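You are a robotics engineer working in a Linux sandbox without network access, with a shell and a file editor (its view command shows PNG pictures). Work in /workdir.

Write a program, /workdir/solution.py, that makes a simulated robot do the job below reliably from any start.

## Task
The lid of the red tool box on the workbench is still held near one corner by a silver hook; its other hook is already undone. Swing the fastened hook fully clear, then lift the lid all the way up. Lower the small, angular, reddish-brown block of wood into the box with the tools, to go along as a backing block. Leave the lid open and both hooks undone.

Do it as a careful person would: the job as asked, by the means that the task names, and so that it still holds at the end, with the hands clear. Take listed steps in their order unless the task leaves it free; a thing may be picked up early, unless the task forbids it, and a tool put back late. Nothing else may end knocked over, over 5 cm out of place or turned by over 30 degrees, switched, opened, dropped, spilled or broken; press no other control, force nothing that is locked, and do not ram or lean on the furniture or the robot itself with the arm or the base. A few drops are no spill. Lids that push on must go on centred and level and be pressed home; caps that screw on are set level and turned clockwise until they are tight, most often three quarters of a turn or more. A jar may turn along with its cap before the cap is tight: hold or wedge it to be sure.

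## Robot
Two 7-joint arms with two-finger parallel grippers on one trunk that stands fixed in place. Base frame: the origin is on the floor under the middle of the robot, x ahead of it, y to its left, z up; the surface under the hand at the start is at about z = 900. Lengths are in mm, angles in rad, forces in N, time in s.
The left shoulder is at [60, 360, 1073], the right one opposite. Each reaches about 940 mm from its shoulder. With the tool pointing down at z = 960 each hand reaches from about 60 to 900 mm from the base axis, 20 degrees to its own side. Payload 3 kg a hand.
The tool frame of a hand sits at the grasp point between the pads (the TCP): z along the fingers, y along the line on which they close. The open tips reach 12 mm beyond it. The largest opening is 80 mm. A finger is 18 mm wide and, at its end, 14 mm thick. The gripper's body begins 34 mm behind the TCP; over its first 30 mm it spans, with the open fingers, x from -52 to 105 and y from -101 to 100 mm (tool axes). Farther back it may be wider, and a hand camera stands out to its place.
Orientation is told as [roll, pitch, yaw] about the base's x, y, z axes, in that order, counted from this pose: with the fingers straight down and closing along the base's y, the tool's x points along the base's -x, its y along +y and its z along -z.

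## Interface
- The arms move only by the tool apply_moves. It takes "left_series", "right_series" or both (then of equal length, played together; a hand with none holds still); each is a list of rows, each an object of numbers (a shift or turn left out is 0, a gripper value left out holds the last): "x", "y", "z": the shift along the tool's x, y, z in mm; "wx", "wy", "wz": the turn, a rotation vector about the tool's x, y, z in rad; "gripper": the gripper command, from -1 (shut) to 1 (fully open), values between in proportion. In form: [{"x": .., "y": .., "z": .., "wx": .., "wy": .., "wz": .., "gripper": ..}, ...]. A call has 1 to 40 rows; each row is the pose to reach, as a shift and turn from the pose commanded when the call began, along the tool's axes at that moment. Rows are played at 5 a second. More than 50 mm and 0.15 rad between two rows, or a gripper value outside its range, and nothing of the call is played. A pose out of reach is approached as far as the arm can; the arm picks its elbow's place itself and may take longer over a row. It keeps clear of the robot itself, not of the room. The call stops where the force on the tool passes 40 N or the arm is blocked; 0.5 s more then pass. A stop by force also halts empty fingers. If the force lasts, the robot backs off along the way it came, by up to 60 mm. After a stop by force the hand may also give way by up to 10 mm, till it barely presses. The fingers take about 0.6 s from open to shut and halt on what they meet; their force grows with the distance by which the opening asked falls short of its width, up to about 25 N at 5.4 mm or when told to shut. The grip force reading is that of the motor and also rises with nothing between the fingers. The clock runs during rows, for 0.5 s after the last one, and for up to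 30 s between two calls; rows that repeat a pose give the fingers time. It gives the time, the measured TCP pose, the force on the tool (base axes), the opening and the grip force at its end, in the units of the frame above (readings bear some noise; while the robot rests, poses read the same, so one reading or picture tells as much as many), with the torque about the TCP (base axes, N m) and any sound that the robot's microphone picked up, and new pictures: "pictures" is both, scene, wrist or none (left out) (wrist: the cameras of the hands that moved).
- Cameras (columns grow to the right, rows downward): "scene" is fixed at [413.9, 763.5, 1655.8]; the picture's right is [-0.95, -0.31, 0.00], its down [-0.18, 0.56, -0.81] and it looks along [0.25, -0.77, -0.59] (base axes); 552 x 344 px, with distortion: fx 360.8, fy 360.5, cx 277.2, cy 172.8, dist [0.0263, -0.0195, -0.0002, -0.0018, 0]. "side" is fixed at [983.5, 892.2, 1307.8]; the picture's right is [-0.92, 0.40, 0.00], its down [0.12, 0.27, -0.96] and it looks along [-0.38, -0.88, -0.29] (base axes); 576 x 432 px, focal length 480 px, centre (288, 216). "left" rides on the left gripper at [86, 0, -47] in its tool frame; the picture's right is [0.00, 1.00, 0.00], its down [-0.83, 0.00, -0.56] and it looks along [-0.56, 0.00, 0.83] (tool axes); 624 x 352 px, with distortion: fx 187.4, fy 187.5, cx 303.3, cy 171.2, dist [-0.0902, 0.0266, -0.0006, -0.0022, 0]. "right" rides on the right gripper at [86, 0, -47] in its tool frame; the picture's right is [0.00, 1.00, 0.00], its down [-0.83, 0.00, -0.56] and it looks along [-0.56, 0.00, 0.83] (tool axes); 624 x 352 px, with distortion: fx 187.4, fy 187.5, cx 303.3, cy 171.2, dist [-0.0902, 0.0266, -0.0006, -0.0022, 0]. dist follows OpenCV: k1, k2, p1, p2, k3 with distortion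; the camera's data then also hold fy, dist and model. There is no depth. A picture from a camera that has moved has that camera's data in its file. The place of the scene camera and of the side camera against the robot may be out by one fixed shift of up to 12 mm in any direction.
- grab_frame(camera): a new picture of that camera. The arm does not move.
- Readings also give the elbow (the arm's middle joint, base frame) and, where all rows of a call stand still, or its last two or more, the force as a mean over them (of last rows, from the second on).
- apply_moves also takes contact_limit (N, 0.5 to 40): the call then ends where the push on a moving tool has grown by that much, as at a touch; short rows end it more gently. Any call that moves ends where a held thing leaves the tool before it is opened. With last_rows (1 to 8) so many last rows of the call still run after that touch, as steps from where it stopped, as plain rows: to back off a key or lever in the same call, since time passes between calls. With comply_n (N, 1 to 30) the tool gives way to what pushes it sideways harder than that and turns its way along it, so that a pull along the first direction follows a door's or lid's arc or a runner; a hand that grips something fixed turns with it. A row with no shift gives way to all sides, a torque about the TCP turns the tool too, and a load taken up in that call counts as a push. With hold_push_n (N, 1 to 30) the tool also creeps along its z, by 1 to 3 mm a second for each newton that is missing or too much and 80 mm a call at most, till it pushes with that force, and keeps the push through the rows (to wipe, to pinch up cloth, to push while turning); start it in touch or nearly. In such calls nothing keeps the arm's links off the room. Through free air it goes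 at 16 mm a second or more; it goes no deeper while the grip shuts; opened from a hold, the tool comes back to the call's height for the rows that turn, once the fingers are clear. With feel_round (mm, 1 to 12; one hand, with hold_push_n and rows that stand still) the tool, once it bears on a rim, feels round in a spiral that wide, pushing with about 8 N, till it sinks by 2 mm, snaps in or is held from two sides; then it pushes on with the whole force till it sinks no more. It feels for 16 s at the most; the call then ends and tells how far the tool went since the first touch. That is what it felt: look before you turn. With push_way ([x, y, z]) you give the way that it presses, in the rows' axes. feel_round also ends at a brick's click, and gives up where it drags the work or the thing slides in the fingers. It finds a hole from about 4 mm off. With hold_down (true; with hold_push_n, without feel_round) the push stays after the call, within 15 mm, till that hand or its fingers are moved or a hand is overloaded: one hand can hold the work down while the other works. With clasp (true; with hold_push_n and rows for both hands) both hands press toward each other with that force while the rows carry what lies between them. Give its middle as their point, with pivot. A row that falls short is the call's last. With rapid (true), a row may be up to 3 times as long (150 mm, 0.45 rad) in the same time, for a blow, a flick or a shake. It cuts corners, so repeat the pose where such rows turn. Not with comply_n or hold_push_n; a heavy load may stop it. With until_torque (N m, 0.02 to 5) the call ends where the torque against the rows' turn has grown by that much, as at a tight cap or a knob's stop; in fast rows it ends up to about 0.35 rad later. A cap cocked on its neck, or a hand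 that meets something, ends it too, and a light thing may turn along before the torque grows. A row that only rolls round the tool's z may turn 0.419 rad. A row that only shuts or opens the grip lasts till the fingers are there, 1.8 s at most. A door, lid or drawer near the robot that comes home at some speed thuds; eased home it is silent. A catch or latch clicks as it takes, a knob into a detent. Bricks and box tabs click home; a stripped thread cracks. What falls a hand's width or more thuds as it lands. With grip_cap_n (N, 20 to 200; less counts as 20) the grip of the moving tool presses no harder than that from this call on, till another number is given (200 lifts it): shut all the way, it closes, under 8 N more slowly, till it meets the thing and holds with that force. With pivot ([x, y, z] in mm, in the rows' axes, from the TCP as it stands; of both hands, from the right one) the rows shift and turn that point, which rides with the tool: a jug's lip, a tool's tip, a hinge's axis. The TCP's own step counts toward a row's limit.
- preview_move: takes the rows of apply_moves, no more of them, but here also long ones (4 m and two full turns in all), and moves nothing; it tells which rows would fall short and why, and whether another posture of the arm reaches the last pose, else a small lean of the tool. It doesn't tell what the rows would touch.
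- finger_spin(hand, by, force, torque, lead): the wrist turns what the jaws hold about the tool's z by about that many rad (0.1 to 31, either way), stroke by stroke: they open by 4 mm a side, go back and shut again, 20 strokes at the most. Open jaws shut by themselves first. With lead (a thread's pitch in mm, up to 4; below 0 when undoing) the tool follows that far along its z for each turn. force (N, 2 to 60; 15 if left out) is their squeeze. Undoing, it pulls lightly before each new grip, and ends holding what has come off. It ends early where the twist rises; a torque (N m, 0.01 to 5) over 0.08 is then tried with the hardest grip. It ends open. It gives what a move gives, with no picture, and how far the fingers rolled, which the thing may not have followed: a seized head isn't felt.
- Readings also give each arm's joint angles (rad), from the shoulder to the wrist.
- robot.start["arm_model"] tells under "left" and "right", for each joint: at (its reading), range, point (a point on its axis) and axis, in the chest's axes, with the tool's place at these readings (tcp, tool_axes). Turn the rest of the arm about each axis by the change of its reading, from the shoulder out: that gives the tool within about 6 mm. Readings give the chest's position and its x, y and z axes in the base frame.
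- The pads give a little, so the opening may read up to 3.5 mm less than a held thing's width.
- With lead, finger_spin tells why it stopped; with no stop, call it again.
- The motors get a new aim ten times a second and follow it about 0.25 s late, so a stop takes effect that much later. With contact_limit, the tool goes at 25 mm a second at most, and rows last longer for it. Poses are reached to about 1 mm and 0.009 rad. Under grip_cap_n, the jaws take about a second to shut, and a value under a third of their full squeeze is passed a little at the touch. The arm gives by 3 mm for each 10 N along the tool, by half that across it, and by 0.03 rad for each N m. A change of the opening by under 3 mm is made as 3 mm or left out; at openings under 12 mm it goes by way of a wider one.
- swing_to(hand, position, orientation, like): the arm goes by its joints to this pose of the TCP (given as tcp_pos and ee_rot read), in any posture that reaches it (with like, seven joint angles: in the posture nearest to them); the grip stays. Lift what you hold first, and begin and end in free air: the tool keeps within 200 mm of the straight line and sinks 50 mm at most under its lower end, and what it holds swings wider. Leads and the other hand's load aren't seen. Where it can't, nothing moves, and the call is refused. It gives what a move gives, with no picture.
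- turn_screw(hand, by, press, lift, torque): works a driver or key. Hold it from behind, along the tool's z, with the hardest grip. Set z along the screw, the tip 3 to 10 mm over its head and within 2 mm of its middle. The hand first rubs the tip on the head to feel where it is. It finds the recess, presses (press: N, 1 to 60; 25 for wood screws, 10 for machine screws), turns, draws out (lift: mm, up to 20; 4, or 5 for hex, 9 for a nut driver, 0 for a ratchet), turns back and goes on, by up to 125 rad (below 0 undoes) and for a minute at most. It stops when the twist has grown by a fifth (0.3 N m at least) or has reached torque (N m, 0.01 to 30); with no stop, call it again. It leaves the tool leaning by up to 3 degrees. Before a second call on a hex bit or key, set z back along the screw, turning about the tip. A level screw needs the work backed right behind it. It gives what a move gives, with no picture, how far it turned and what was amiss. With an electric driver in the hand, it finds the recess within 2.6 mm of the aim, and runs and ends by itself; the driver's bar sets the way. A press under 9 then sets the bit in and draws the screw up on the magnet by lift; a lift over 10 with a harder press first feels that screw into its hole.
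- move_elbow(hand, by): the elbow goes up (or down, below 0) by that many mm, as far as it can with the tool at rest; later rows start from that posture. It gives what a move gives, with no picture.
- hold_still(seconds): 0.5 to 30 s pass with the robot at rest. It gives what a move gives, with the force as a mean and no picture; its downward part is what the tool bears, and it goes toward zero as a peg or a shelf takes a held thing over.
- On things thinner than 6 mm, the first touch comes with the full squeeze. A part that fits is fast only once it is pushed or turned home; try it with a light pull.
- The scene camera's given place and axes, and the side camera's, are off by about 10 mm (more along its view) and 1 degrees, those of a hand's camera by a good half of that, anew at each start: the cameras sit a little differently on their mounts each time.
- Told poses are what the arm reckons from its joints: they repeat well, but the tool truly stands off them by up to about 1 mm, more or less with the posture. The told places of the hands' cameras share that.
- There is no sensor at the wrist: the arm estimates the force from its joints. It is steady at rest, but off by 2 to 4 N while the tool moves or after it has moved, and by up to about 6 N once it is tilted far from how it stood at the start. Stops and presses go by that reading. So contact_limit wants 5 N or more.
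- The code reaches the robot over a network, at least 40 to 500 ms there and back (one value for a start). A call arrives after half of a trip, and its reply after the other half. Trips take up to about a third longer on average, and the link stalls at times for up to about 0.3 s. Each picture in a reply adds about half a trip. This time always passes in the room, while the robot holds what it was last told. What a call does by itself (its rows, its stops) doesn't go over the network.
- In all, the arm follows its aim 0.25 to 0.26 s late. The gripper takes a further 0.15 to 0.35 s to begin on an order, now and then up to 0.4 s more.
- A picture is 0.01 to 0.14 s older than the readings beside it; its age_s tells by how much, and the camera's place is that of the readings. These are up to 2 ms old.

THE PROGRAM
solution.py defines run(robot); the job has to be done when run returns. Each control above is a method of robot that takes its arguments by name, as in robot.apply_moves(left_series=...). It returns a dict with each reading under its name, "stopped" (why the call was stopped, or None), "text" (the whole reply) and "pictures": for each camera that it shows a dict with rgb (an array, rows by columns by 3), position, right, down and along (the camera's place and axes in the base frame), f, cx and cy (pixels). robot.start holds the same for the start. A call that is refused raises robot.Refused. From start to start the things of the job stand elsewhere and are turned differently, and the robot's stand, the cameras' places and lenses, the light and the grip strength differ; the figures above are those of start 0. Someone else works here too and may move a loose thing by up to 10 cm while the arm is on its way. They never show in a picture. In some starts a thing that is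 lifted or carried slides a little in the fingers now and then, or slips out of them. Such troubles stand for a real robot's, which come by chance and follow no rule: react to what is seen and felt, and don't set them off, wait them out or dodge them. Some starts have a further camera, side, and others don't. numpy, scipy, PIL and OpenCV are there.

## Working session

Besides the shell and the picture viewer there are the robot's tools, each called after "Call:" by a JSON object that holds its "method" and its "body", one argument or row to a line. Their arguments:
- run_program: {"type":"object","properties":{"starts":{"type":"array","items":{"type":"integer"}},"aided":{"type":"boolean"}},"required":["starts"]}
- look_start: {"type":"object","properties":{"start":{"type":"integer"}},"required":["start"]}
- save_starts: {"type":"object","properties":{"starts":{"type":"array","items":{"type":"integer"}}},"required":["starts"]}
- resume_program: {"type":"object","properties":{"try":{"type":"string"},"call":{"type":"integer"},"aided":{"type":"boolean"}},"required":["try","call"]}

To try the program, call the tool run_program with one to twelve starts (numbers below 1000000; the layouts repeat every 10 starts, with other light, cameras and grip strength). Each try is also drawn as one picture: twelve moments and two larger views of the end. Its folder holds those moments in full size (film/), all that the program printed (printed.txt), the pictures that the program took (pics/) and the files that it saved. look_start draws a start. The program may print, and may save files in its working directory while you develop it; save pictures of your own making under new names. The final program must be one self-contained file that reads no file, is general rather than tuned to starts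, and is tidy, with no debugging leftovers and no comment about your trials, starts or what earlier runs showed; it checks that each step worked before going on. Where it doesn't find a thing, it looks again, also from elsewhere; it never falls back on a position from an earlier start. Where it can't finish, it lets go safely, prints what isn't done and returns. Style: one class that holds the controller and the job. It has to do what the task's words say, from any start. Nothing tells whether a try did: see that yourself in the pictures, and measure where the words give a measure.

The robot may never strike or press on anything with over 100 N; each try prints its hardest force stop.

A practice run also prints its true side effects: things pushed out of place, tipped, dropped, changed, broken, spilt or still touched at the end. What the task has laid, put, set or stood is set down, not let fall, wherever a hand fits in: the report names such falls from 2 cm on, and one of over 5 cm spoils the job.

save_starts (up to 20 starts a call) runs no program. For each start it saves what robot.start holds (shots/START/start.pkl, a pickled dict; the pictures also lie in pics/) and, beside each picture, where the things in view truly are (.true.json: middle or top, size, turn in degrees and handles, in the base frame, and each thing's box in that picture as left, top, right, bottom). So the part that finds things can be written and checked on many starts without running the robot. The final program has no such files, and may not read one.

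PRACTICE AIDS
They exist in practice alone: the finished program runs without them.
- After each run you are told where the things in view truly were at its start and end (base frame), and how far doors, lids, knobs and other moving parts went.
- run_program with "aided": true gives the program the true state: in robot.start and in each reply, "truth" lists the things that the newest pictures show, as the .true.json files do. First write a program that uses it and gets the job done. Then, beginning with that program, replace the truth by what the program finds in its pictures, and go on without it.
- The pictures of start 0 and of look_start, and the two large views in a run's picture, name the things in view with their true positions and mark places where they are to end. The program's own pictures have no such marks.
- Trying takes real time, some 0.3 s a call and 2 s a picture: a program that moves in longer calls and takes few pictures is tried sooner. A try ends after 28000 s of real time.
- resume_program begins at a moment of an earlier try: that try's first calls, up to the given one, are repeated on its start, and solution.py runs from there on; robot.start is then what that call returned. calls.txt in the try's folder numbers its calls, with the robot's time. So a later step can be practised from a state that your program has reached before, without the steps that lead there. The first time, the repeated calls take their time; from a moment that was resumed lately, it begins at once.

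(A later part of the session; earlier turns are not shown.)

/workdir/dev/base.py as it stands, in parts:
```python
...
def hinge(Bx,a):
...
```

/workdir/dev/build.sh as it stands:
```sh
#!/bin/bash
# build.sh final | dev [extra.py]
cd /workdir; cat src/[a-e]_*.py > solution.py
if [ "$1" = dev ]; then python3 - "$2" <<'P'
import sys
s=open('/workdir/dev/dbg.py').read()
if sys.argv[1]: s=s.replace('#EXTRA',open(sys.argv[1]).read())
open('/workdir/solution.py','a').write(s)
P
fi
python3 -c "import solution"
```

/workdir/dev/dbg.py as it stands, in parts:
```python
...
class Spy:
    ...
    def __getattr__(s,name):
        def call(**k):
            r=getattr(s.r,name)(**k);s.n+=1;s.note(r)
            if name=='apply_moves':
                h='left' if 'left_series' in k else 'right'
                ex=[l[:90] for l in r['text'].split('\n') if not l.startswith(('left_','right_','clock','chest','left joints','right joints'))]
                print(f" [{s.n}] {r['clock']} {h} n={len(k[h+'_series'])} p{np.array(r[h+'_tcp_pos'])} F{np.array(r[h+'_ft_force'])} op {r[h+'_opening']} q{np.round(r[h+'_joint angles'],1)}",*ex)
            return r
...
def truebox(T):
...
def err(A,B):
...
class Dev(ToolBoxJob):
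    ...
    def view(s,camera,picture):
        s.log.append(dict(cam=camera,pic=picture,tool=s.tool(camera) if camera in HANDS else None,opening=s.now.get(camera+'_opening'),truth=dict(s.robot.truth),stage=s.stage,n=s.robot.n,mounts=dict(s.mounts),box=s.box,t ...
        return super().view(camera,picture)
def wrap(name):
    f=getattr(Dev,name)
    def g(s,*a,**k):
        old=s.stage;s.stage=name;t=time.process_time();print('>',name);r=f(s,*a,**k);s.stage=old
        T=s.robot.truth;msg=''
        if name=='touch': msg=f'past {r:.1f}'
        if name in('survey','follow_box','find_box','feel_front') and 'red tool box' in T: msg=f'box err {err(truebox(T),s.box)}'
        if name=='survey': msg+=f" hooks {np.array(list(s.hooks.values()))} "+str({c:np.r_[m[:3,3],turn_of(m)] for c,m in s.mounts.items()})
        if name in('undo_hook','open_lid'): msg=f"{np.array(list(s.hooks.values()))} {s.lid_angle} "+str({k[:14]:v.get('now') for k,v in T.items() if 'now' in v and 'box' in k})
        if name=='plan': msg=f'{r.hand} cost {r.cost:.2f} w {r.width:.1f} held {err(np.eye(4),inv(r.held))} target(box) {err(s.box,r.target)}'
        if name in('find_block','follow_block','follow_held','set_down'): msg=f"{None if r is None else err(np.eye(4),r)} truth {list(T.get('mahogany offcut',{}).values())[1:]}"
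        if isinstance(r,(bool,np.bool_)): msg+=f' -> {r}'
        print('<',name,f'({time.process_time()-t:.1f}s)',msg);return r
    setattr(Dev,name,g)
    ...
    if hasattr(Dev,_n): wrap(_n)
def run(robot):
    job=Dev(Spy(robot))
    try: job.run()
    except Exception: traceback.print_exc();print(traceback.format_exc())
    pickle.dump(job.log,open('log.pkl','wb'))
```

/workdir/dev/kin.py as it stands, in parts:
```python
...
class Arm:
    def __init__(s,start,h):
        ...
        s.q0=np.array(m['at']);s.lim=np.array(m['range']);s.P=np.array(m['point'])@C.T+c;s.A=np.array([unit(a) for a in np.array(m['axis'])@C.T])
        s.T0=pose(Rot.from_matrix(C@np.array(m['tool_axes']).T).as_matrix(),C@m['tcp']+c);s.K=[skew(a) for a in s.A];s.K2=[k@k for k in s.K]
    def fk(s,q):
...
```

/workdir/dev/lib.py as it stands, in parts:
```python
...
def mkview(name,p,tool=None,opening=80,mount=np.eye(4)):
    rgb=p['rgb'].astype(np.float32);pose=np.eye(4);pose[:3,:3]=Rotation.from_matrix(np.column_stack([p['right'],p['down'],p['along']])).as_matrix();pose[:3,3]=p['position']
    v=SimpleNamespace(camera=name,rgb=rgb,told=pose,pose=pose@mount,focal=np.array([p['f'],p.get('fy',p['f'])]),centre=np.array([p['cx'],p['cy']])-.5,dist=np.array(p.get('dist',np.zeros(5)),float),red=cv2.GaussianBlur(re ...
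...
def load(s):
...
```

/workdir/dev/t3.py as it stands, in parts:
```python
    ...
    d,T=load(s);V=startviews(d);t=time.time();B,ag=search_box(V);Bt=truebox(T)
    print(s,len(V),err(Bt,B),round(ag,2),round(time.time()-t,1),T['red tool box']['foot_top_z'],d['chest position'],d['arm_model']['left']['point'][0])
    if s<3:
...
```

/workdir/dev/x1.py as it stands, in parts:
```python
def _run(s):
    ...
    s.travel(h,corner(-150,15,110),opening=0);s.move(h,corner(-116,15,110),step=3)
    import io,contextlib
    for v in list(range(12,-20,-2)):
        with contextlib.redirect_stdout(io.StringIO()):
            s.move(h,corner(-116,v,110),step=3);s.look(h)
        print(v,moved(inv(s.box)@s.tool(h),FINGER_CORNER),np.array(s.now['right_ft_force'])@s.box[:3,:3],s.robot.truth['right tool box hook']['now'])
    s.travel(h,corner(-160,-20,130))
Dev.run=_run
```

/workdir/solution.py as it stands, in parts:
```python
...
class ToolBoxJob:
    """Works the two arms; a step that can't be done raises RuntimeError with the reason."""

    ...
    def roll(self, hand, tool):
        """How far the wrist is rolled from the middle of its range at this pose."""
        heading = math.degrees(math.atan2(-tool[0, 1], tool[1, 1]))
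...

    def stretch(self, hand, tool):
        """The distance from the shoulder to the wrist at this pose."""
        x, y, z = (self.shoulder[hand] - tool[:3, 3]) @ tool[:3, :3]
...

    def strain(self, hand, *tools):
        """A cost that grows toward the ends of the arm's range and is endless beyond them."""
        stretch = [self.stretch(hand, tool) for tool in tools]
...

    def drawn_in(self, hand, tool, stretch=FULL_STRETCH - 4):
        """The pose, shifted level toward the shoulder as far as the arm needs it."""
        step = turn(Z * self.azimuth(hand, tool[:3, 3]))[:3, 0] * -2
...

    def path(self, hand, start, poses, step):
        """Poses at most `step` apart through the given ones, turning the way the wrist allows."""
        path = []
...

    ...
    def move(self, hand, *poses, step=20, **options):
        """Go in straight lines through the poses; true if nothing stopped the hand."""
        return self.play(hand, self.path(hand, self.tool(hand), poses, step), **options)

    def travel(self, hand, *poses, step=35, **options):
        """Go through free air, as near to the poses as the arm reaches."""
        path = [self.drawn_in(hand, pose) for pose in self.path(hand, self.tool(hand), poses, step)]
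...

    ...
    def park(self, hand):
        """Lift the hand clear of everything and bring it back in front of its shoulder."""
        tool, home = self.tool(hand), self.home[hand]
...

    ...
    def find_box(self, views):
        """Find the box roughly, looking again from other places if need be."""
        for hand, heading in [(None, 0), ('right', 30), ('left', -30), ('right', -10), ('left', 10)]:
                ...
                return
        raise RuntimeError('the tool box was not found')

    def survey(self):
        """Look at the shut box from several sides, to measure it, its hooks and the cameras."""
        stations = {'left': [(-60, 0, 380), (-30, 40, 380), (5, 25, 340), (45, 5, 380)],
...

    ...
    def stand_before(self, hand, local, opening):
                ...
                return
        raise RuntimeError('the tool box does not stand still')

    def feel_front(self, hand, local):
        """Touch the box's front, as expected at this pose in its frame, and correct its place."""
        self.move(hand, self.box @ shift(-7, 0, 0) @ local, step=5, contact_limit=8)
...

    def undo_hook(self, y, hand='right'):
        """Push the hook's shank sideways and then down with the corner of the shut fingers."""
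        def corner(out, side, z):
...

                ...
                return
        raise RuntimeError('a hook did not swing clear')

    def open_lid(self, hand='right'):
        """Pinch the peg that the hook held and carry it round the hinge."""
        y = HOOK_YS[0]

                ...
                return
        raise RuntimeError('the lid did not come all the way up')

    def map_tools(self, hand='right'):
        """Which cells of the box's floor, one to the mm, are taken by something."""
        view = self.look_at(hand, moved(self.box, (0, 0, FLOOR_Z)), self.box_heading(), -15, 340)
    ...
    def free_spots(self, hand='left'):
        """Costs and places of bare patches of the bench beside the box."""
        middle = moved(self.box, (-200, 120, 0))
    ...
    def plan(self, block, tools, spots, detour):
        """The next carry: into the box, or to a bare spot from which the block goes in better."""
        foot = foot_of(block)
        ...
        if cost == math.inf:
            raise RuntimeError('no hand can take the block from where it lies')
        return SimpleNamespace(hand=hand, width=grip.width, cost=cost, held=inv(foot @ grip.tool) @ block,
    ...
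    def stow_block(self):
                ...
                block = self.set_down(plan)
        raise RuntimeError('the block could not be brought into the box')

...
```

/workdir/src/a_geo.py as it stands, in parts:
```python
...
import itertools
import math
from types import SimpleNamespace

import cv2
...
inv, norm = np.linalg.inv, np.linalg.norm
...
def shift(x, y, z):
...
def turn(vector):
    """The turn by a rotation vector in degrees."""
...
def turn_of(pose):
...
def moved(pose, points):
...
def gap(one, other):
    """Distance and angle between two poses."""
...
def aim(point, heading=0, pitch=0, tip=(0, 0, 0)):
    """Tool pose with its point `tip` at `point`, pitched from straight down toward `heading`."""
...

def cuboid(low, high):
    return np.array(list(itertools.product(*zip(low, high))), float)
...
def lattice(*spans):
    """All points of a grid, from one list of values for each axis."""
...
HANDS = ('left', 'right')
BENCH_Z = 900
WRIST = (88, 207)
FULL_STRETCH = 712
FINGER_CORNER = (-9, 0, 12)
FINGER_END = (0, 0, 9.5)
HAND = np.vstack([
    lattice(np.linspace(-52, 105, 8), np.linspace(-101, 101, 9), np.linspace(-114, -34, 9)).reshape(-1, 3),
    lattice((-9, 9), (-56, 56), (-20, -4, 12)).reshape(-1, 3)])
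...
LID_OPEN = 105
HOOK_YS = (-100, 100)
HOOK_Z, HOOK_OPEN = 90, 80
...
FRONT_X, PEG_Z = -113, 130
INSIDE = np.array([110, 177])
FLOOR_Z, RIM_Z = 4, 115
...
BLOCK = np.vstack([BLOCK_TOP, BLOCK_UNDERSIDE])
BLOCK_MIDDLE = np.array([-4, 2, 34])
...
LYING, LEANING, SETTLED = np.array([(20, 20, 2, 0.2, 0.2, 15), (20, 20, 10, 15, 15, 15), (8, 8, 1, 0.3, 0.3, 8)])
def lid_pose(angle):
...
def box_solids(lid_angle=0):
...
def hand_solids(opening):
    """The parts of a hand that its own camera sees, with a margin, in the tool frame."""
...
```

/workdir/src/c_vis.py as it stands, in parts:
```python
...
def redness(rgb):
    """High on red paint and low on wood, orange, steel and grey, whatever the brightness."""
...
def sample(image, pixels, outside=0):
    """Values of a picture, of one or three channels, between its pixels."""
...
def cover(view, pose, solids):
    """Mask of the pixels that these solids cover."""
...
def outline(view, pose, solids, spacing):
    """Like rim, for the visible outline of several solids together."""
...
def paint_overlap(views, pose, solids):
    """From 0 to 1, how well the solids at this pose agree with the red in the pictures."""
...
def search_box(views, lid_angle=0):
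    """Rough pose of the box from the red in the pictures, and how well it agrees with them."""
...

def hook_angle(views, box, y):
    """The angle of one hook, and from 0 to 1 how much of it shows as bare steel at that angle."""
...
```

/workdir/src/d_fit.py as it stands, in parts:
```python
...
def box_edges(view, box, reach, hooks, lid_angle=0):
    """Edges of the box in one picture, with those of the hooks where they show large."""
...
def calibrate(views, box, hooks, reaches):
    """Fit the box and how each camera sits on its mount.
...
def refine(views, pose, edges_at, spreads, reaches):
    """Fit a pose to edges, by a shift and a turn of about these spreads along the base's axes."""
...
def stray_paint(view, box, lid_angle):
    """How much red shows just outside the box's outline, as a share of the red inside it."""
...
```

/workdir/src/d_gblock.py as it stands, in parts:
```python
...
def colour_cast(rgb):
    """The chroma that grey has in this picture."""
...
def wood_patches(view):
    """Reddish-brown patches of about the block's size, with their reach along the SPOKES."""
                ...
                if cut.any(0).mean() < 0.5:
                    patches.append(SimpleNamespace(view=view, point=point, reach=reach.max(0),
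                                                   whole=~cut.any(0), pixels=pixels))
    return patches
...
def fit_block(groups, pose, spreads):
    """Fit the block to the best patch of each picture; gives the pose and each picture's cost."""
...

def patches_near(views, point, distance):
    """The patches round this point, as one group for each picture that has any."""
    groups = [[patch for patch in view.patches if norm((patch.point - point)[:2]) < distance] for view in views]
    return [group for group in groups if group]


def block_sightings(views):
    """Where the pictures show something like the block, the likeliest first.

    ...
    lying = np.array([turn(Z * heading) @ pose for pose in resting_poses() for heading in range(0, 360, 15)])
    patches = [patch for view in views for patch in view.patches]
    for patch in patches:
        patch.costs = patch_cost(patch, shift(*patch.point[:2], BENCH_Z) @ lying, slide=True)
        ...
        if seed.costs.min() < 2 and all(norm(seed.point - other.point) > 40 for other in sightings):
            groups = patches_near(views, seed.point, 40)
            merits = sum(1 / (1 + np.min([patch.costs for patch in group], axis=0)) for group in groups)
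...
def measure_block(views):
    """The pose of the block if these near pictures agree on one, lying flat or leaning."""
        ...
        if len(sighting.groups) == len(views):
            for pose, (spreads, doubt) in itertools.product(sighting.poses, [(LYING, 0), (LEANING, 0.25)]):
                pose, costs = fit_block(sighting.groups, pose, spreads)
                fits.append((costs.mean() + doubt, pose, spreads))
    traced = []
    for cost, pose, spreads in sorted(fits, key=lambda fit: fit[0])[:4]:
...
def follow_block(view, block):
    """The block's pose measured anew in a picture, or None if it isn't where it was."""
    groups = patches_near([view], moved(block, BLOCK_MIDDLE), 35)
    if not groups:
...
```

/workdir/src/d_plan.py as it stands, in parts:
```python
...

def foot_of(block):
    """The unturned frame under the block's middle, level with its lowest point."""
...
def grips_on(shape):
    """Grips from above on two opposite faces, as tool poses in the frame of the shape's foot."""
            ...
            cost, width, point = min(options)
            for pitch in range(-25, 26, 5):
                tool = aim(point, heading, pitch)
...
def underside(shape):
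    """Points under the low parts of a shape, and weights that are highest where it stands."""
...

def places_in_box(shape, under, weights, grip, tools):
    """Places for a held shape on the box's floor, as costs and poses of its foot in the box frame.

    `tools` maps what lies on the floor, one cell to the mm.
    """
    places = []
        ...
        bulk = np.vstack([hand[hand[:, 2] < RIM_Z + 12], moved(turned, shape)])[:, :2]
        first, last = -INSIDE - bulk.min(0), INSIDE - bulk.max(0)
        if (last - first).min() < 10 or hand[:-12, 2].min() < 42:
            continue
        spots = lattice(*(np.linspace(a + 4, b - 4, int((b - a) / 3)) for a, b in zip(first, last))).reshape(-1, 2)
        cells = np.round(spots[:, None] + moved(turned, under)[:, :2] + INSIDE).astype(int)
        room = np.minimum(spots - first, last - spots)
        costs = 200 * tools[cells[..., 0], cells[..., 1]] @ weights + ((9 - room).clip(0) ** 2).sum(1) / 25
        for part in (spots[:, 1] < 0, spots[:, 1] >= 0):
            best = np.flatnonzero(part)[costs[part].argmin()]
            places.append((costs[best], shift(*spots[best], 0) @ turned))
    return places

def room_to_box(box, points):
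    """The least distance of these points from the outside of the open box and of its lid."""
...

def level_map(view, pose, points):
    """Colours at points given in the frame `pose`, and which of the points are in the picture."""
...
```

```bash
cd /workdir; python3 - <<'E'
p='src/d_gblock.py';s=open(p).read()
s=s.replace('''def patches_near(views, point, distance):
    """The patches round this point, as one group for each picture that has any."""
    groups = [[patch for patch in view.patches if norm((patch.point - point)[:2]) < distance] for view in views]
    return [group for group in groups if group]
''','''def patches_near(groups, point):
    """Of each picture's group of patches, those that lie round this point."""
    groups = [[patch for patch in group if norm((patch.point - point)[:2]) < 40] for group in groups]
    return [group for group in groups if group]
''')
s=s.replace('''    patches = [patch for view in views for patch in view.patches]
''','''    found = [wood_patches(view) for view in views]
    patches = sum(found, [])
''').replace('patches_near(views, seed.point, 40)','patches_near(found, seed.point)').replace('patches_near([view], moved(block, BLOCK_MIDDLE), 35)','patches_near([wood_patches(view)], moved(block, BLOCK_MIDDLE))')
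s=s.replace('''            for pose, (spreads, doubt) in itertools.product(sighting.poses, [(LYING, 0), (LEANING, 0.25)]):
                pose, costs = fit_block(sighting.groups, pose, spreads)
                fits.append((costs.mean() + doubt, pose, spreads))
''','''            for flat, (spreads, doubt) in itertools.product(sighting.poses, [(LYING, 0), (LEANING, 0.25)]):
                pose, costs = fit_block(sighting.groups, flat, spreads)
                if not doubt or pose[2, :3] @ flat[2, :3] < math.cos(math.radians(6)):
                    fits.append((costs.mean() + doubt, pose, spreads))
''')
s=s.replace("reach=reach.max(0),\n                                                   whole=~cut.any(0), pixels=pixels))","reach=reach.max(0), whole=~cut.any(0)))")
open(p,'w').write(s)

p='src/d_plan.py';s=open(p).read()
s=s.replace('range(-25, 26, 5)','(0, *range(-20, 21, 5), -28, 28, -36, 36, -44, 44)[1:]') if False else s.replace('for pitch in range(-25, 26, 5):','for pitch in (-44, -36, -28, *range(-20, 21, 5), 28, 36, 44):')
s=s.replace('def places_in_box(shape, under, weights, grip, tools):','def places_in_box(shape, under, weights, grip, tools, margin):')
s=s.replace('''    `tools` maps what lies on the floor, one cell to the mm.
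''','''    `tools` maps what lies on the floor, one cell to the mm; `margin` is kept to the walls.
''')
s=s.replace('first, last = -INSIDE - bulk.min(0), INSIDE - bulk.max(0)','first, last = margin - INSIDE - bulk.min(0), INSIDE - margin - bulk.max(0)')
s=s.replace('(last - first).min() < 10 or','(last - first).min() < 0 or')
s=s.replace('spots = lattice(*(np.linspace(a + 4, b - 4, int((b - a) / 3)) for a, b in zip(first, last))).reshape(-1, 2)','spots = lattice(*(np.linspace(a, b, 3 + int((b - a) / 3)) for a, b in zip(first, last))).reshape(-1, 2)')
s=s.replace('((9 - room).clip(0) ** 2).sum(1) / 25','((5 - room).clip(0) ** 2).sum(1) / 25')
s=s.replace('''        for part in (spots[:, 1] < 0, spots[:, 1] >= 0):
            best = np.flatnonzero(part)[costs[part].argmin()]
''','''        for half in np.array_split(np.argsort(spots[:, 1]), 2):
            best = half[costs[half].argmin()]
''')
a=s.index('def room_to_box');b=s.index('def level_map')
s=s[:a]+'''def over_box(box, point):
    return (abs(moved(inv(box), point)[:2]) < INSIDE).all()


def room_to_box(box, lid_angle, points):
    """The least distance of a body's points from the box's walls and lid, with their fittings."""
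    local = moved(inv(box), points)
    if over_box(box, points[points[:, 2].argmin()]):
        aside = (INSIDE - abs(local[:, :2])).min(1)
    else:
        aside = norm((abs(local[:, :2] + (4, 0)) - (120, 181)).clip(0), axis=1)
    on_lid = moved(inv(lid_pose(lid_angle)), local)
    to_lid = norm((abs(on_lid - (-5, 0, 152)) - (119, 181, 36)).clip(0), axis=1)
    return min(np.hypot(aside.clip(0), (local[:, 2] - RIM_Z).clip(0)).min(), to_lid.min())


'''+s[b:]
open(p,'w').write(s)

p='src/a_geo.py';s=open(p).read()
s=s.replace('''def cuboid(''','''def raised(pose, height):
    """The pose, lifted to this height if it is lower."""
    return shift(0, 0, max(0, height - pose[2, 3])) @ pose


def cuboid(''')
open(p,'w').write(s)
E
cat > src/e_job.py <<'E'
# ---------------------------------------------------------------- the job

class ToolBoxJob:
    """Works the two arms; a step that can't be done raises RuntimeError with the reason."""

    def __init__(self, robot):
        self.robot = robot
        self.now = dict(robot.start)
        self.greys = {camera: colour_cast(picture['rgb']) for camera, picture in robot.start['pictures'].items()}
        self.mounts = {}
        self.box = None
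        self.hooks = {}
        self.lid_angle = 0
        self.stowed = False
        self.load = None
        self.snags = []
        self.margin = 4
        self.shoulder, self.wrist_middle, self.home = {}, {}, {}
        for hand in HANDS:
            arm = robot.start['arm_model'][hand]
            self.shoulder[hand] = np.add(self.now['chest position'], arm['point'][0])
            sense = -np.sign(np.dot(arm['axis'][6], arm['tool_axes'][2]))
            self.wrist_middle[hand] = sense * math.degrees(np.mean(arm['range'][6]))
            self.home[hand] = aim(self.shoulder[hand] + (270, 0, 260))

    # ------------------------------------------------------------ moving

    def tool(self, hand):
        rotation = Rotation.from_euler('xyz', self.now[hand + '_ee_rot']).as_rotvec()
        return shift(*self.now[hand + '_tcp_pos']) @ turn(np.degrees(rotation)) @ turn(Y * 180)

    def azimuth(self, hand, point):
        away = np.subtract(point[:2], self.shoulder[hand][:2])
        return math.degrees(math.atan2(away[1], away[0]))

    def roll(self, hand, tool):
        """How far the wrist is rolled from the middle of its range at this pose."""
        heading = math.degrees(math.atan2(-tool[0, 1], tool[1, 1]))
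        return (heading - self.azimuth(hand, tool[:3, 3]) - self.wrist_middle[hand] + 180) % 360 - 180

    def stretch(self, hand, tool):
        """The distance from the shoulder to the wrist at this pose."""
        x, y, z = (self.shoulder[hand] - tool[:3, 3]) @ tool[:3, :3]
        return math.hypot(math.hypot(x, y) - WRIST[0], z + WRIST[1])

    def strain(self, hand, *tools):
        """A cost that grows toward the ends of the arm's range and is endless beyond them."""
        stretch = [self.stretch(hand, tool) for tool in tools]
        roll = max(abs(self.roll(hand, tool)) for tool in tools)
        if max(stretch) > FULL_STRETCH or min(stretch) < 280 or roll > 152:
            return math.inf
        return (max(0, (max(stretch) - FULL_STRETCH + 20) / 14, (420 - min(stretch)) / 70) ** 2
                + max(0, (roll - 125) / 27) ** 2)

    def drawn_in(self, hand, tool, stretch=FULL_STRETCH - 4):
        """The pose, shifted level toward the shoulder as far as the arm needs it."""
        step = shift(*turn(Z * self.azimuth(hand, tool[:3, 3]))[:3, 0] * -2)
        for _ in range(200):
            if self.stretch(hand, tool) <= stretch:
                break
            tool = step @ tool
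        return tool

    def path(self, hand, start, poses, step):
        """Poses at most `step` apart through the given ones, turning the way the wrist allows."""
        path = []
        for end in poses:
            swing = (self.roll(hand, end) + self.azimuth(hand, end[:3, 3])
                     - self.roll(hand, start) - self.azimuth(hand, start[:3, 3]))
            tilt = turn_of(inv(start) @ turn(Z * -swing) @ end)
            way = end[:3, 3] - start[:3, 3]
            count = math.ceil(max(norm(way) / step, (abs(swing) + norm(tilt)) / min(7.5, step / 3), 1e-3))
            for share in np.arange(1, count + 1) / count:
                pose = turn(Z * swing * share) @ start @ turn(tilt * share)
                pose[:3, 3] = start[:3, 3] + way * share
                path.append(pose)
            start = end
        return path

    def play(self, hand, path, opening=None, **options):
        """Play the poses as rows; true if nothing stopped them. Notes when a load is lost."""
        start = self.tool(hand)
        for first in range(0, len(path), 40):
            rows = []
            for pose in path[first:first + 40]:
                local = inv(start) @ pose
                values = [*local[:3, 3], *np.radians(turn_of(local))]
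                rows.append(dict(zip(('x', 'y', 'z', 'wx', 'wy', 'wz'), map(float, values))))
                if opening is not None:
                    rows[-1]['gripper'] = float(np.clip(opening / 40 - 1, -1, 1))
            self.now.update(self.robot.apply_moves(**{hand + '_series': rows}, **options))
            if self.load and (self.stopped_by('left the tool') or self.now[self.load.hand + '_opening'] < 20):
                self.load = None
                return False
            if self.now['stopped']:
                return False
            start = pose
        return True

    def stopped_by(self, words):
        return words in str(self.now['stopped'])

    def move(self, hand, *poses, step=20, **options):
        """Go in straight lines through the poses; true if nothing stopped the hand."""
        return self.play(hand, self.path(hand, self.tool(hand), poses, step), **options)

    def travel(self, hand, *poses, step=35, **options):
        """Go through free air, as near to the poses as the arm reaches."""
        path = [self.drawn_in(hand, pose) for pose in self.path(hand, self.tool(hand), poses, step)]
        return self.play(hand, path + path[-1:], **options)

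    def route(self, hand, end, bulk=HAND, lowest=0):
        """Waypoints from over the hand to over `end`, as low as the box and its lid allow."""
        start = self.tool(hand)
        if self.box is None:
            return [start, end]
        lowest = max(lowest, min(start[2, 3], end[2, 3]))
        for height, aside in itertools.product(np.arange(lowest, lowest + 500, 20), (0, 60)):
            route = [raised(start, height), raised(end, height)]
            route.insert(1, shift(*self.box[:3, 0] * -aside) @ route[1])
            if height > BENCH_Z + 420 or all(
                    room_to_box(self.box, self.lid_angle, moved(self.drawn_in(hand, pose), bulk)) > 22
                    for pose in self.path(hand, route[0], route[1:], 20)):
                break
        return route

    def go(self, hand, pose, **options):
        """Travel to a pose, over the box where that is in the way."""
        return self.travel(hand, *self.route(hand, pose), pose, **options)

    def ease(self, hand, pose, step=5, limit=7):
        """Go slowly to a pose; true if the hand got there. A touch counts once it comes twice."""
        for _ in range(4):
            before = self.tool(hand)
            if self.move(hand, pose, step=step, contact_limit=limit):
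                return True
            if gap(before, self.tool(hand))[0] < 1 or not self.stopped_by('force'):
                break
        return False

    def touch(self, hand, pose, way):
        """Creep along `way` to something expected at `pose`; gives how far past that it was met."""
        self.ease(hand, shift(*way * 6) @ pose, step=1.5, limit=5)
        return (self.tool(hand)[:3, 3] - pose[:3, 3]) @ way

    def set_fingers(self, hand, opening):
        self.play(hand, [self.tool(hand)], opening)
        return self.now[hand + '_opening']

    def park(self, hand):
        """Lift the hand clear of everything and bring it back in front of its shoulder."""
        tool, home = self.tool(hand), self.home[hand]
        if gap(tool, home)[0] > 5:
            self.travel(hand, raised(tool, home[2, 3] - 30), home)

    def park_other(self, hand):
        self.park(HANDS[hand == HANDS[0]])

    # ------------------------------------------------------------ seeing

    def view(self, camera, picture):
        rgb = picture['rgb'].astype(np.float32)
        told = shift(*picture['position'])
        axes = np.column_stack([picture['right'], picture['down'], picture['along']])
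        told[:3, :3] = Rotation.from_matrix(axes).as_matrix()
        view = SimpleNamespace(
            camera=camera, rgb=rgb, told=told, pose=told @ self.mounts.get(camera, np.eye(4)),
            focal=np.array([picture['f'], picture.get('fy', picture['f'])]),
            centre=np.array([picture['cx'], picture['cy']]) - 0.5,
            dist=np.array(picture.get('dist', np.zeros(5)), float),
            grey=self.greys[camera], red=cv2.GaussianBlur(redness(rgb), (0, 0), 0.7),
            clear=np.pad(np.ones(np.subtract(rgb.shape[:2], 8), bool), 4))
        if camera in HANDS:
            view.clear &= ~cover(view, self.tool(camera), hand_solids(self.now[camera + '_opening']))
        view.paint = (view.red > 0.1) & view.clear
        return view

    def look(self, camera):
        reply = self.robot.grab_frame(camera=camera)
        self.now.update(reply)
        return self.view(camera, reply['pictures'][camera])

    def look_around(self):
        return [self.look(camera) for camera in self.greys if camera not in HANDS]

    def viewpoint(self, hand, point, heading, pitch, distance):
        """The pose at which the hand's camera sees the point from about that far."""
        ahead = CAMERA + distance * np.array([-0.45, 0, 0.89])
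        return self.drawn_in(hand, aim(point, heading, pitch, ahead), FULL_STRETCH - 15)

    def look_from(self, hand, pose):
        self.park_other(hand)
        self.go(hand, pose, opening=None if self.load else 80)
        return self.look(hand)

    def look_at_box(self, hand, point, heading, pitch, distance):
        """A picture from the hand's camera; the point and the heading are in the box frame."""
        heading += turn_of(self.box)[2]
        return self.look_from(hand, self.viewpoint(hand, moved(self.box, point), heading, pitch, distance))

    def look_out(self, hand, heading):
        """A picture of the bench from high over it."""
        point = shift(*self.shoulder[hand][:2], BENCH_Z) @ turn(Z * heading) @ [720, 0, 0, 1]
        return self.look_from(hand, self.viewpoint(hand, point[:3], heading, 0, 520))

    # ------------------------------------------------------------ the box

    def find_box(self, views):
        """Find the box roughly, looking again from other places if need be."""
        for lookout in [None, *LOOKOUTS]:
            if lookout:
                views = [self.look_out(*lookout)] + self.look_around()
            box, agreement = search_box(views, self.lid_angle)
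            if agreement > 0.6:
                facing = box[:3, 3] * (1, 1, 0) if self.box is None else self.box[:3, 0]
                self.box = box if box[:3, 0] @ facing > 0 else box @ turn(Z * 180)
                return
        raise RuntimeError('the tool box was not found')

    def survey(self):
        """Look at the shut box from several sides, to measure it, its hooks and the cameras."""
        middle = (0, 0, 100)
        stations = {
            'left': [(middle, -60, 0, 380), (middle, -30, 40, 380), ((FRONT_X, 130, 110), -30, 30, 200),
                     (middle, 5, 25, 340), (middle, 45, 5, 380)],
            'right': [(middle, 85, -5, 380), (middle, 45, 25, 380), (middle, 0, 0, 360),
                      (middle, 10, 45, 320), ((FRONT_X, -130, 110), 20, 30, 200)]}
        self.find_box([self.view(*item) for item in self.robot.start['pictures'].items()])
        for _ in range(4):
            views = [self.look_at_box('left', *station) for station in stations['left']]
            self.park('left')
            views += self.look_around()
            views += [self.look_at_box('right', *station) for station in stations['right']]
            box, _, shares = calibrate(views, self.box, {}, (32, 16, 8, 3))
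            hooks = {y: hook_angle(views, box, y) for y in HOOK_YS}
            if min(share for view, share in zip(views, shares) if view.camera in HANDS) < 0.5:
                self.find_box([self.look_out('right', 15)] + self.look_around())
            elif min(seen for _, seen in hooks.values()) < 0.5:
                self.box = box @ turn(Z * 180)
            else:
                self.hooks = {y: angle for y, (angle, _) in hooks.items()}
                self.box, self.mounts, _ = calibrate(views, box, self.hooks, (3, 2))
                return
        raise RuntimeError('the tool box and its hooks could not be measured')

    def fit_box(self, views, reaches):
        """The box's pose fitted to these pictures, and the share of its outline that fits."""
        def edges_at(view, pose, reach):
            return box_edges(view, pose, reach, self.hooks, self.lid_angle)

        box, count = refine(views, self.box, edges_at, np.array([1, 1, 0, 0, 0, 0.2]) * reaches[0], reaches)
        return box, count / (sum(len(outline(view, box, box_solids(self.lid_angle), 5)[0]) for view in views) + 1)

    def find_box_again(self, hand):
        self.travel(hand, raised(self.tool(hand), BENCH_Z + 400))
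        views = [self.look_at_box(hand, (-60, 0, 100), heading, 0, 420) for heading in (-25, 25)]
        self.find_box(views + self.look_around())
        self.box, _ = self.fit_box(views, (16, 8, 4, 2))

    def box_stands(self, views):
        """True if the box is where it was measured."""
        return max(stray_paint(view, self.box, self.lid_angle) for view in views) < 0.03

    def stand_before(self, hand, local, opening):
        """Bring the tool to a pose in the box frame and measure the box anew from there."""
        for _ in range(5):
            self.go(hand, self.box @ local, opening=opening)
            view = self.look(hand)
            before, (self.box, share) = self.box, self.fit_box([view], (8, 4, 2))
            if share < 0.5 or not self.box_stands([view]):
                self.find_box_again(hand)
            elif np.less(gap(before, self.box), (3, 1)).all():
                return
        raise RuntimeError('the tool box does not stand still')

    def feel_front(self, hand, local):
        """Touch the box's front, as expected at this pose in its frame, and correct its place."""
        self.move(hand, self.box @ shift(-7, 0, 0) @ local, step=5, contact_limit=8)
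        past = self.touch(hand, self.box @ local, self.box[:3, 0])
        if abs(past) < 5:
            self.box = self.box @ shift(past, 0, 0)
        return abs(past) < 5

    def back_off(self, hand):
        self.travel(hand, shift(*self.box[:3, 0] * -30) @ self.tool(hand), step=20)

    def undo_hook(self, y, hand='right'):
        """Push the hook's shank sideways and then down with the corner of the shut fingers."""
        def corner(out, side, z):
            return aim((FRONT_X - out, y + side, z), 0, 50, FINGER_CORNER)

        self.park_other(hand)
        for _ in range(5):
            self.stand_before(hand, corner(37, 15, 112), 0)
            if self.feel_front(hand, corner(0, 15, 112)):
                sweep = [(15, 112), (-16, 112), (-25, 103)]
                self.move(hand, *(self.box @ corner(3, *point) for point in sweep), step=3, contact_limit=12)
                self.move(hand, self.box @ corner(3, -25, 92), step=1.5, contact_limit=7)
            self.back_off(hand)
            self.travel(hand, self.box @ corner(45, 0, 165), step=20)
            angle, seen = hook_angle([self.look(hand)], self.box, y)
            if seen > 0.5:
                self.hooks[y] = angle
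            if self.hooks[y] > HOOK_OPEN - 5:
                return
        raise RuntimeError('a hook did not swing clear')

    def open_lid(self, hand='right'):
        """Pinch the peg that the hook held and carry it round the hinge."""
        def pinch(angle, pitch, out=1.5):
            slant = math.radians(pitch + angle - 90)
            out += 9 * max(abs(math.sin(slant)), 0.5) + 2.2
            return lid_pose(angle) @ aim((FRONT_X - out, HOOK_YS[0], PEG_Z), 0, pitch + angle, FINGER_END)

        self.park_other(hand)
        for _ in range(5):
            self.stand_before(hand, pinch(0, 60, 30), 24)
            if not self.feel_front(hand, pinch(0, 60, 0)):
                self.back_off(hand)
                continue
            self.move(hand, self.box @ pinch(0, 60))
            if 4 < self.set_fingers(hand, 0) < 10:
                top = LID_OPEN - 1
                last = next((pitch for pitch in range(15, 45, 5)
                             if self.stretch(hand, self.box @ pinch(top, pitch)) < FULL_STRETCH - 15), 45)
                self.play(hand, [self.box @ pinch(top * share, 60 + (last - 60) * share)
                                 for share in (1 - np.cos(np.linspace(0, math.pi, 41)[1:])) / 2])
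            self.set_fingers(hand, 24)
            self.travel(hand, self.tool(hand) @ shift(0, 0, -40), step=20)
            self.travel(hand, self.box @ aim((-130, -60, 400), 0, 5), opening=80)
            view = self.look(hand)
            self.lid_angle = lid_angle(view, self.box)
            if self.lid_angle == LID_OPEN:
                self.box, _ = self.fit_box([view], (8, 4, 2))
                return
        raise RuntimeError('the lid did not come all the way up')

    def map_tools(self, hand='right'):
        """Which cells of the box's floor, one to the mm, are taken by something."""
        view = self.look_at_box(hand, (0, 0, FLOOR_Z), 0, -15, 340)
        cells = lattice(*(np.arange(-half, half + 1) for half in INSIDE), [FLOOR_Z + 6])[:, :, 0]
        colours, seen, _ = level_map(view, self.box, cells)
        paint = redness(colours)
        taken = (paint < 0.3 * np.median(paint)) | (paint < 0.68 * ndimage.grey_closing(paint, 23))
        return ndimage.binary_dilation(ndimage.binary_opening(seen & taken), iterations=2).astype(float)

    def free_spots(self, hand='left'):
        """Costs and places of bare patches of the bench beside the box."""
        middle = moved(self.box, (-200, 120, 0))
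        view = self.look_from(hand, self.viewpoint(hand, middle, self.azimuth(hand, middle), -10, 430))
        cells = lattice(np.arange(-480, 200, 4), np.arange(-300, 500, 4), [0])[:, :, 0]
        colours, seen, pixels = level_map(view, self.box, cells)
        seen &= sample(cover(view, self.box, box_solids(self.lid_angle)), pixels) == 0
        red, green, blue = np.moveaxis(colours, -1, 0)
        beside = seen & (abs(cells[..., :2]) < (160, 230)).all(-1)
        bare = (seen & (red > 0.6 * np.percentile(red[beside], 75)) & (red > green - 10)
                & (red > blue - 12) & (redness(colours) < 0.04))
        room = 4 * ndimage.distance_transform_edt(np.pad(bare, 1))[1:-1, 1:-1]
        return [(max(0, (100 - space) / 35) ** 2, moved(self.box, cell))
                for space, cell in zip(room[::5, ::5].ravel(), cells[::5, ::5].reshape(-1, 3)) if space > 55]

    # ------------------------------------------------------------ the block

    def in_box(self, block):
        middle = moved(block, BLOCK_MIDDLE)
        return over_box(self.box, middle) and middle[2] < BENCH_Z + RIM_Z

    def nearer_hand(self, point):
        return min(HANDS, key=lambda hand: norm(point - self.shoulder[hand]))

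    def examine(self, point):
        """Look at this place from two sides; gives the block's pose if it shows there."""
        point = np.array([*point[:2], BENCH_Z + 30])
        hand = self.nearer_hand(point)
        if over_box(self.box, point):
            middle = moved(inv(self.box), point).clip((-20, -100, 30), (20, 100, 30))
            return measure_block([self.look_at_box(hand, middle + side * Y, 0, -12, 280) for side in (-50, 50)])
        views = []
        for side in (-35, 35):
            poses = (self.viewpoint(hand, point, self.azimuth(hand, point) + side, 5, far) for far in range(260, 900, 40))
            views.append(self.look_from(hand, next(
                pose for pose in poses if room_to_box(self.box, self.lid_angle, moved(pose, HAND)) > 30)))
        return measure_block(views)

    def places_to_look(self, last):
        """Where the block may be: where it was last, wherever something like it shows, in the box."""
        if last is not None:
            yield moved(last, BLOCK_MIDDLE)
        for lookout in LOOKOUTS:
            sightings = block_sightings([self.look_out(*lookout)] + self.look_around())
            yield from [sighting.point for sighting in sightings
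                        if 300 < norm(sighting.point - self.shoulder[self.nearer_hand(sighting.point)]) < 1050][:2]
        yield from moved(self.box, [(0, 100, 0), (0, -100, 0)])

    def find_block(self, last):
        for point in self.places_to_look(last):
            block = self.examine(point)
            if block is not None:
                return block
        raise RuntimeError('the block was not found')

    def grip_cost(self, hand, tool):
        """The cost of taking or leaving the block with the tool at this pose."""
        cost = self.strain(hand, tool)
        if cost < math.inf:
            least = self.margin if over_box(self.box, tool[:3, 3]) else 18
            room = room_to_box(self.box, self.lid_angle, moved(tool, HAND))
            cost += max(0, (2.5 - room / least)) ** 2 if room > least else math.inf
            cost += sum(8 for snag in self.snags if np.less(gap(snag, tool), (25, 20)).all())
        return cost

    def plan(self, block, tools, spots, detour):
        """The next carry: into the box, or to a bare spot from which the block goes in better."""
        foot = foot_of(block)
        shape = moved(inv(foot) @ block, BLOCK)
        under, weights = underside(shape)
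        picks, endings, plans = [], [], []
        for grip in grips_on(shape):
            places = places_in_box(shape, under, weights, grip, tools, self.margin)
            for hand in HANDS:
                taking = self.grip_cost(hand, foot @ grip.tool)
                picks.append(Option(grip.cost + taking, hand, grip, None))
                for cost, place in places:
                    tool = self.box @ place @ grip.tool
                    cost += grip.cost + self.strain(hand, tool, shift(0, 0, RIM_Z + 20) @ tool)
                    endings.append(Option(cost, hand, grip, None))
                    plans.append(Option(cost + taking, hand, grip, self.box @ place))
        picks, endings, plans = cheapest(picks, 8), cheapest(endings, 12), cheapest(plans, 1)
        spots = sorted(((cost + detour + norm(point - foot[:3, 3]) / 400, point) for cost, point in spots),
                       key=lambda spot: spot[0])
        for (cost, point), angle in itertools.product(spots[:60], range(0, 360, 20)):
            if not picks or not endings or plans and cost + picks[0].cost + endings[0].cost > plans[0].cost:
                break
            place = shift(*point) @ turn(Z * angle)
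            cost += min(ending.cost + self.grip_cost(ending.hand, place @ ending.grip.tool) for ending in endings)
            plans = cheapest(plans + [
                Option(cost + pick.cost + self.grip_cost(pick.hand, place @ pick.grip.tool), pick.hand, pick.grip, place)
                for pick in picks if cost < math.inf], 1)
        if not plans:
            raise RuntimeError('no hand can take the block from where it lies'
                               + (', though that is in the box' if self.in_box(block) else ''))
        cost, hand, grip, place = plans[0]
        return SimpleNamespace(hand=hand, width=grip.width, cost=cost, held=inv(foot @ grip.tool) @ block,
                               origin=block, target=place @ inv(foot) @ block)

    def pick(self, plan):
        """Close in on the block, watching it, and take it; true if it is in the hand."""
        hand, block = plan.hand, plan.origin
        self.park_other(hand)
        self.go(hand, shift(0, 0, 110) @ block @ inv(plan.held), opening=80)
        for height in (45, 0):
            view = self.look(hand)
            block = follow_block(view, block)
            if block is None or not self.box_stands([view]):
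                break
            tool = self.drawn_in(hand, shift(0, 0, height) @ block @ inv(plan.held), FULL_STRETCH + (not height) * 9)
            if not self.ease(hand, tool):
                self.snags.append(block @ inv(plan.held))
                break
        else:
            if abs(self.set_fingers(hand, 0) - plan.width) < 6:
                plan.origin, self.load = block, plan
                return True
            self.snags.append(tool)
        self.let_go(hand, 80)
        return False

    def let_go(self, hand, opening):
        """Open the fingers and draw the hand straight up."""
        self.load = None
        self.set_fingers(hand, opening)
        self.travel(hand, raised(self.tool(hand), BENCH_Z + RIM_Z + 55), step=15)

    def deliver(self, target):
        """Carry the block to the target and lower it till it stands; true if it was let go there."""
        hand, held, width = self.load.hand, self.load.held, self.load.width
        tool = target @ inv(held)
        bulk = np.vstack([HAND, moved(held, BLOCK)])
        route = self.route(hand, tool, bulk, BENCH_Z + CLUTTER + tool[2, 3] - foot_of(target)[2, 3])
        if not (self.travel(hand, route[0], step=15) and self.travel(hand, *route[1:], step=25)):
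            return False
        if target is not self.load.origin and not self.box_stands([self.look(hand)] + self.look_around()):
            return False
        self.ease(hand, shift(0, 0, 8) @ tool)
        if self.load and self.tool(hand)[2, 3] - tool[2, 3] < 30 and self.touch(hand, tool, -Z) > -25 and self.load:
            self.let_go(hand, width + 18)
            return True
        if self.load:
            self.margin += 8
        return False

    def stow_block(self):
        """Bring the block into the box, setting it down and taking it anew where that is needed."""
        tools, spots = self.map_tools(), self.free_spots()
        block, lowered = None, False
        for attempt in range(14):
            if not self.box_stands(self.look_around()):
                self.find_box_again('right')
            block = self.find_block(block)
            if lowered and self.in_box(block):
                self.stowed = True
                return
            plan = self.plan(block, tools, spots, 3 + attempt)
            if self.pick(plan):
                lowered = self.deliver(plan.target)
                if self.load:
                    self.deliver(plan.origin)
                if self.load:
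                    raise RuntimeError('the block could not be set down')
                block = self.tool(plan.hand) @ plan.held
                self.let_go(plan.hand, 80)
        raise RuntimeError('the block could not be brought into the box')

    # ------------------------------------------------------------ the whole job

    def fastened(self):
        return [y for y, angle in self.hooks.items() if angle < HOOK_OPEN - 15]

    def inspect(self, hand='right'):
        """Look at the lid and the hooks again; true if they are as they should be left."""
        view = self.look_at_box(hand, (FRONT_X, 0, 100), 0, 10, 330)
        self.lid_angle = lid_angle(view, self.box)
        self.box, _ = self.fit_box([view], (8, 4, 2))
        for y in HOOK_YS:
            angle, seen = hook_angle([view], self.box, y)
            if seen > 0.5:
                self.hooks[y] = angle
        return self.lid_angle == LID_OPEN and not self.fastened()

    def work(self):
        self.survey()
        for _ in range(3):
            for y in self.fastened():
                self.undo_hook(y)
            if self.lid_angle < LID_OPEN:
                self.open_lid()
            if not self.stowed:
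                self.stow_block()
            if self.inspect():
                return
        raise RuntimeError('the lid or a hook does not stay open')

    def withdraw(self):
        """Set down what is still held, right where it is, and take both hands away."""
        if self.load:
            hand, held = self.load.hand, self.load.held
            self.ease(hand, shift(0, 0, BENCH_Z - foot_of(self.tool(hand) @ held)[2, 3]) @ self.tool(hand))
            self.let_go(hand, 80)
        for hand in HANDS:
            self.park(hand)

    def run(self):
        try:
            self.work()
            print('Done: both hooks are undone, the lid is open and the block is in the box.')
        except (RuntimeError, self.robot.Refused) as trouble:
            steps = {'undoing the hook': not self.hooks or self.fastened(),
                     'opening the lid': self.lid_angle < LID_OPEN,
                     'lowering the block into the box': not self.stowed}
            print(f'Not done: {", ".join(step for step, left in steps.items() if left)} ({trouble}).')
        self.withdraw()


def run(robot):
    ToolBoxJob(robot).run()
E
python3 - <<'E'
p='/workdir/src/a_geo.py';s=open(p).read()
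s=s.replace("BENCH_Z = 900\n","BENCH_Z = 900\nCLUTTER = 105\nLOOKOUTS = [('left', 0), ('right', 15), ('left', -25), ('right', -10)]\nCAMERA = np.array([86, 0, -47])\n")
s=s.replace("import math\n","import math\nfrom collections import namedtuple\n")
open(p,'w').write(s)
p='/workdir/src/d_plan.py';s=open(p).read()
s=s.replace('''def foot_of(block):''','''Option = namedtuple('Option', 'cost hand grip place')


def cheapest(options, count):
    return sorted((option for option in options if option.cost < math.inf), key=lambda option: option.cost)[:count]


def foot_of(block):''')
open(p,'w').write(s)
p='/workdir/src/c_vis.py';s=open(p).read()
s=s.replace('''def hook_angle(''','''def lid_angle(view, box):
    return max(range(0, LID_OPEN + 1, 5), key=lambda angle: paint_overlap([view], box, box_solids(angle)))


def hook_angle(''')
open(p,'w').write(s)

p='/workdir/dev/dbg.py';s=open(p).read()
a=s.index('def wrap(name)');b=s.index('def run(robot)')
s=s[:a]+'''def tblock(T):
    b=T.get('mahogany offcut')
    return None if b is None else (shift(*b['centre'][:2],b['foot_top_z'][0])@turn(Z*b['yaw']),b['tilt'])
def blockmsg(s,r):
    t=tblock(s.robot.truth)
    if r is None: return 'None'+('' if t is None else f' truth {err(np.eye(4),t[0])} tilt {t[1]}')
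    return f"{err(np.eye(4),r)} inbox {err(s.box,r)[:3]}"+('' if t is None else f' err {err(t[0],r)} tilt {t[1]}')
def wrap(name):
    f=getattr(Dev,name)
    def g(s,*a,**k):
        old=s.stage
        if name not in('touch','box_stands','fit_box'): s.stage=name;print('>',name)
        t=time.process_time();r=f(s,*a,**k);s.stage=old
        T=s.robot.truth;msg=''
        if name=='touch': msg=f'past {r:.1f}'
        if name in('survey','find_box','feel_front','find_box_again') and 'red tool box' in T: msg=f'box err {err(truebox(T),s.box)}'
        if name=='fit_box': msg=f'share {r[1]:.2f} step {err(s.box,r[0])}'+(f' err {err(truebox(T),r[0])}' if 'red tool box' in T else '')
        if name=='box_stands': msg=str([(v.camera,round(float(stray_paint(v,s.box,s.lid_angle)),3)) for v in a[0]])
        if name=='survey': msg+=f" hooks {np.array(list(s.hooks.values()))} "+' '.join(f'{c} {err(np.eye(4),m)}' for c,m in s.mounts.items())
        if name in('undo_hook','open_lid','inspect'): msg=f"{np.array(list(s.hooks.values()))} {s.lid_angle} "+str([v.get('now') for k,v in T.items() if 'now' in v and 'box' in k])
        if name=='plan': msg=f'{r.hand} cost {r.cost:.2f} w {r.width:.1f} pitch {math.degrees(math.acos(-(r.origin@inv(r.held))[2,2])):.0f} target(box) {err(s.box,r.target)}'
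        if name=='examine': msg=f'at {a[0]} '+blockmsg(s,r)
        if name=='deliver': msg=blockmsg(s,a[0])
        if isinstance(r,(bool,np.bool_)): msg+=f' -> {r}'
        print('<',name,f'({time.process_time()-t:.1f}s)',msg);return r
    setattr(Dev,name,g)
_fb=follow_block
def follow_block(view,block):
    r=_fb(view,block);print('< follow_block',blockmsg(JOB[0],r));return r
JOB=[]
#EXTRA
for _n in 'touch feel_front find_box find_box_again survey fit_box box_stands undo_hook open_lid map_tools free_spots find_block examine plan pick deliver inspect'.split():
    if hasattr(Dev,_n): wrap(_n)
'''+'''import io,contextlib
def run(robot):
    job=Dev(Spy(robot));JOB[:]=[job];out=io.StringIO()
    with contextlib.redirect_stdout(out):
        try: job.run()
        except Exception: print(traceback.format_exc())
    open('trace.txt','w').write(out.getvalue())
    print('\\n'.join([l for l in out.getvalue().split('\\n') if l and l[0] not in '<> '][-5:]))
    pickle.dump(job.log,open('log.pkl','wb'))
'''
s=s.replace("""op {r[h+'_opening']} q{np.round(r[h+'_joint angles'],1)}",*ex)""","""op {r[h+'_opening']} q{np.round(r[h+'_joint angles'],1)}",*ex)""")
s=s.replace("        return super().view(camera,picture)","        if s.load and camera==s.load.hand and tblock(s.robot.truth): print('< held err (tool axes)',err(s.tool(camera),tblock(s.robot.truth)[0])[:3]-s.load.held[:3,3],s.robot.truth['mahogany offcut'])\n        return super().view(camera,picture)")
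open(p,'w').write(s)
E
dev/build.sh dev && echo ok
```

```text
ok
```

```bash
cd /workdir; sed -i 's/^def lid_angle(view, box):/def lid_swing(view, box):/' src/c_vis.py; sed -i 's/self.lid_angle = lid_angle(view/self.lid_angle = lid_swing(view/' src/e_job.py; dev/build.sh dev && echo ok
```

```text
ok
```

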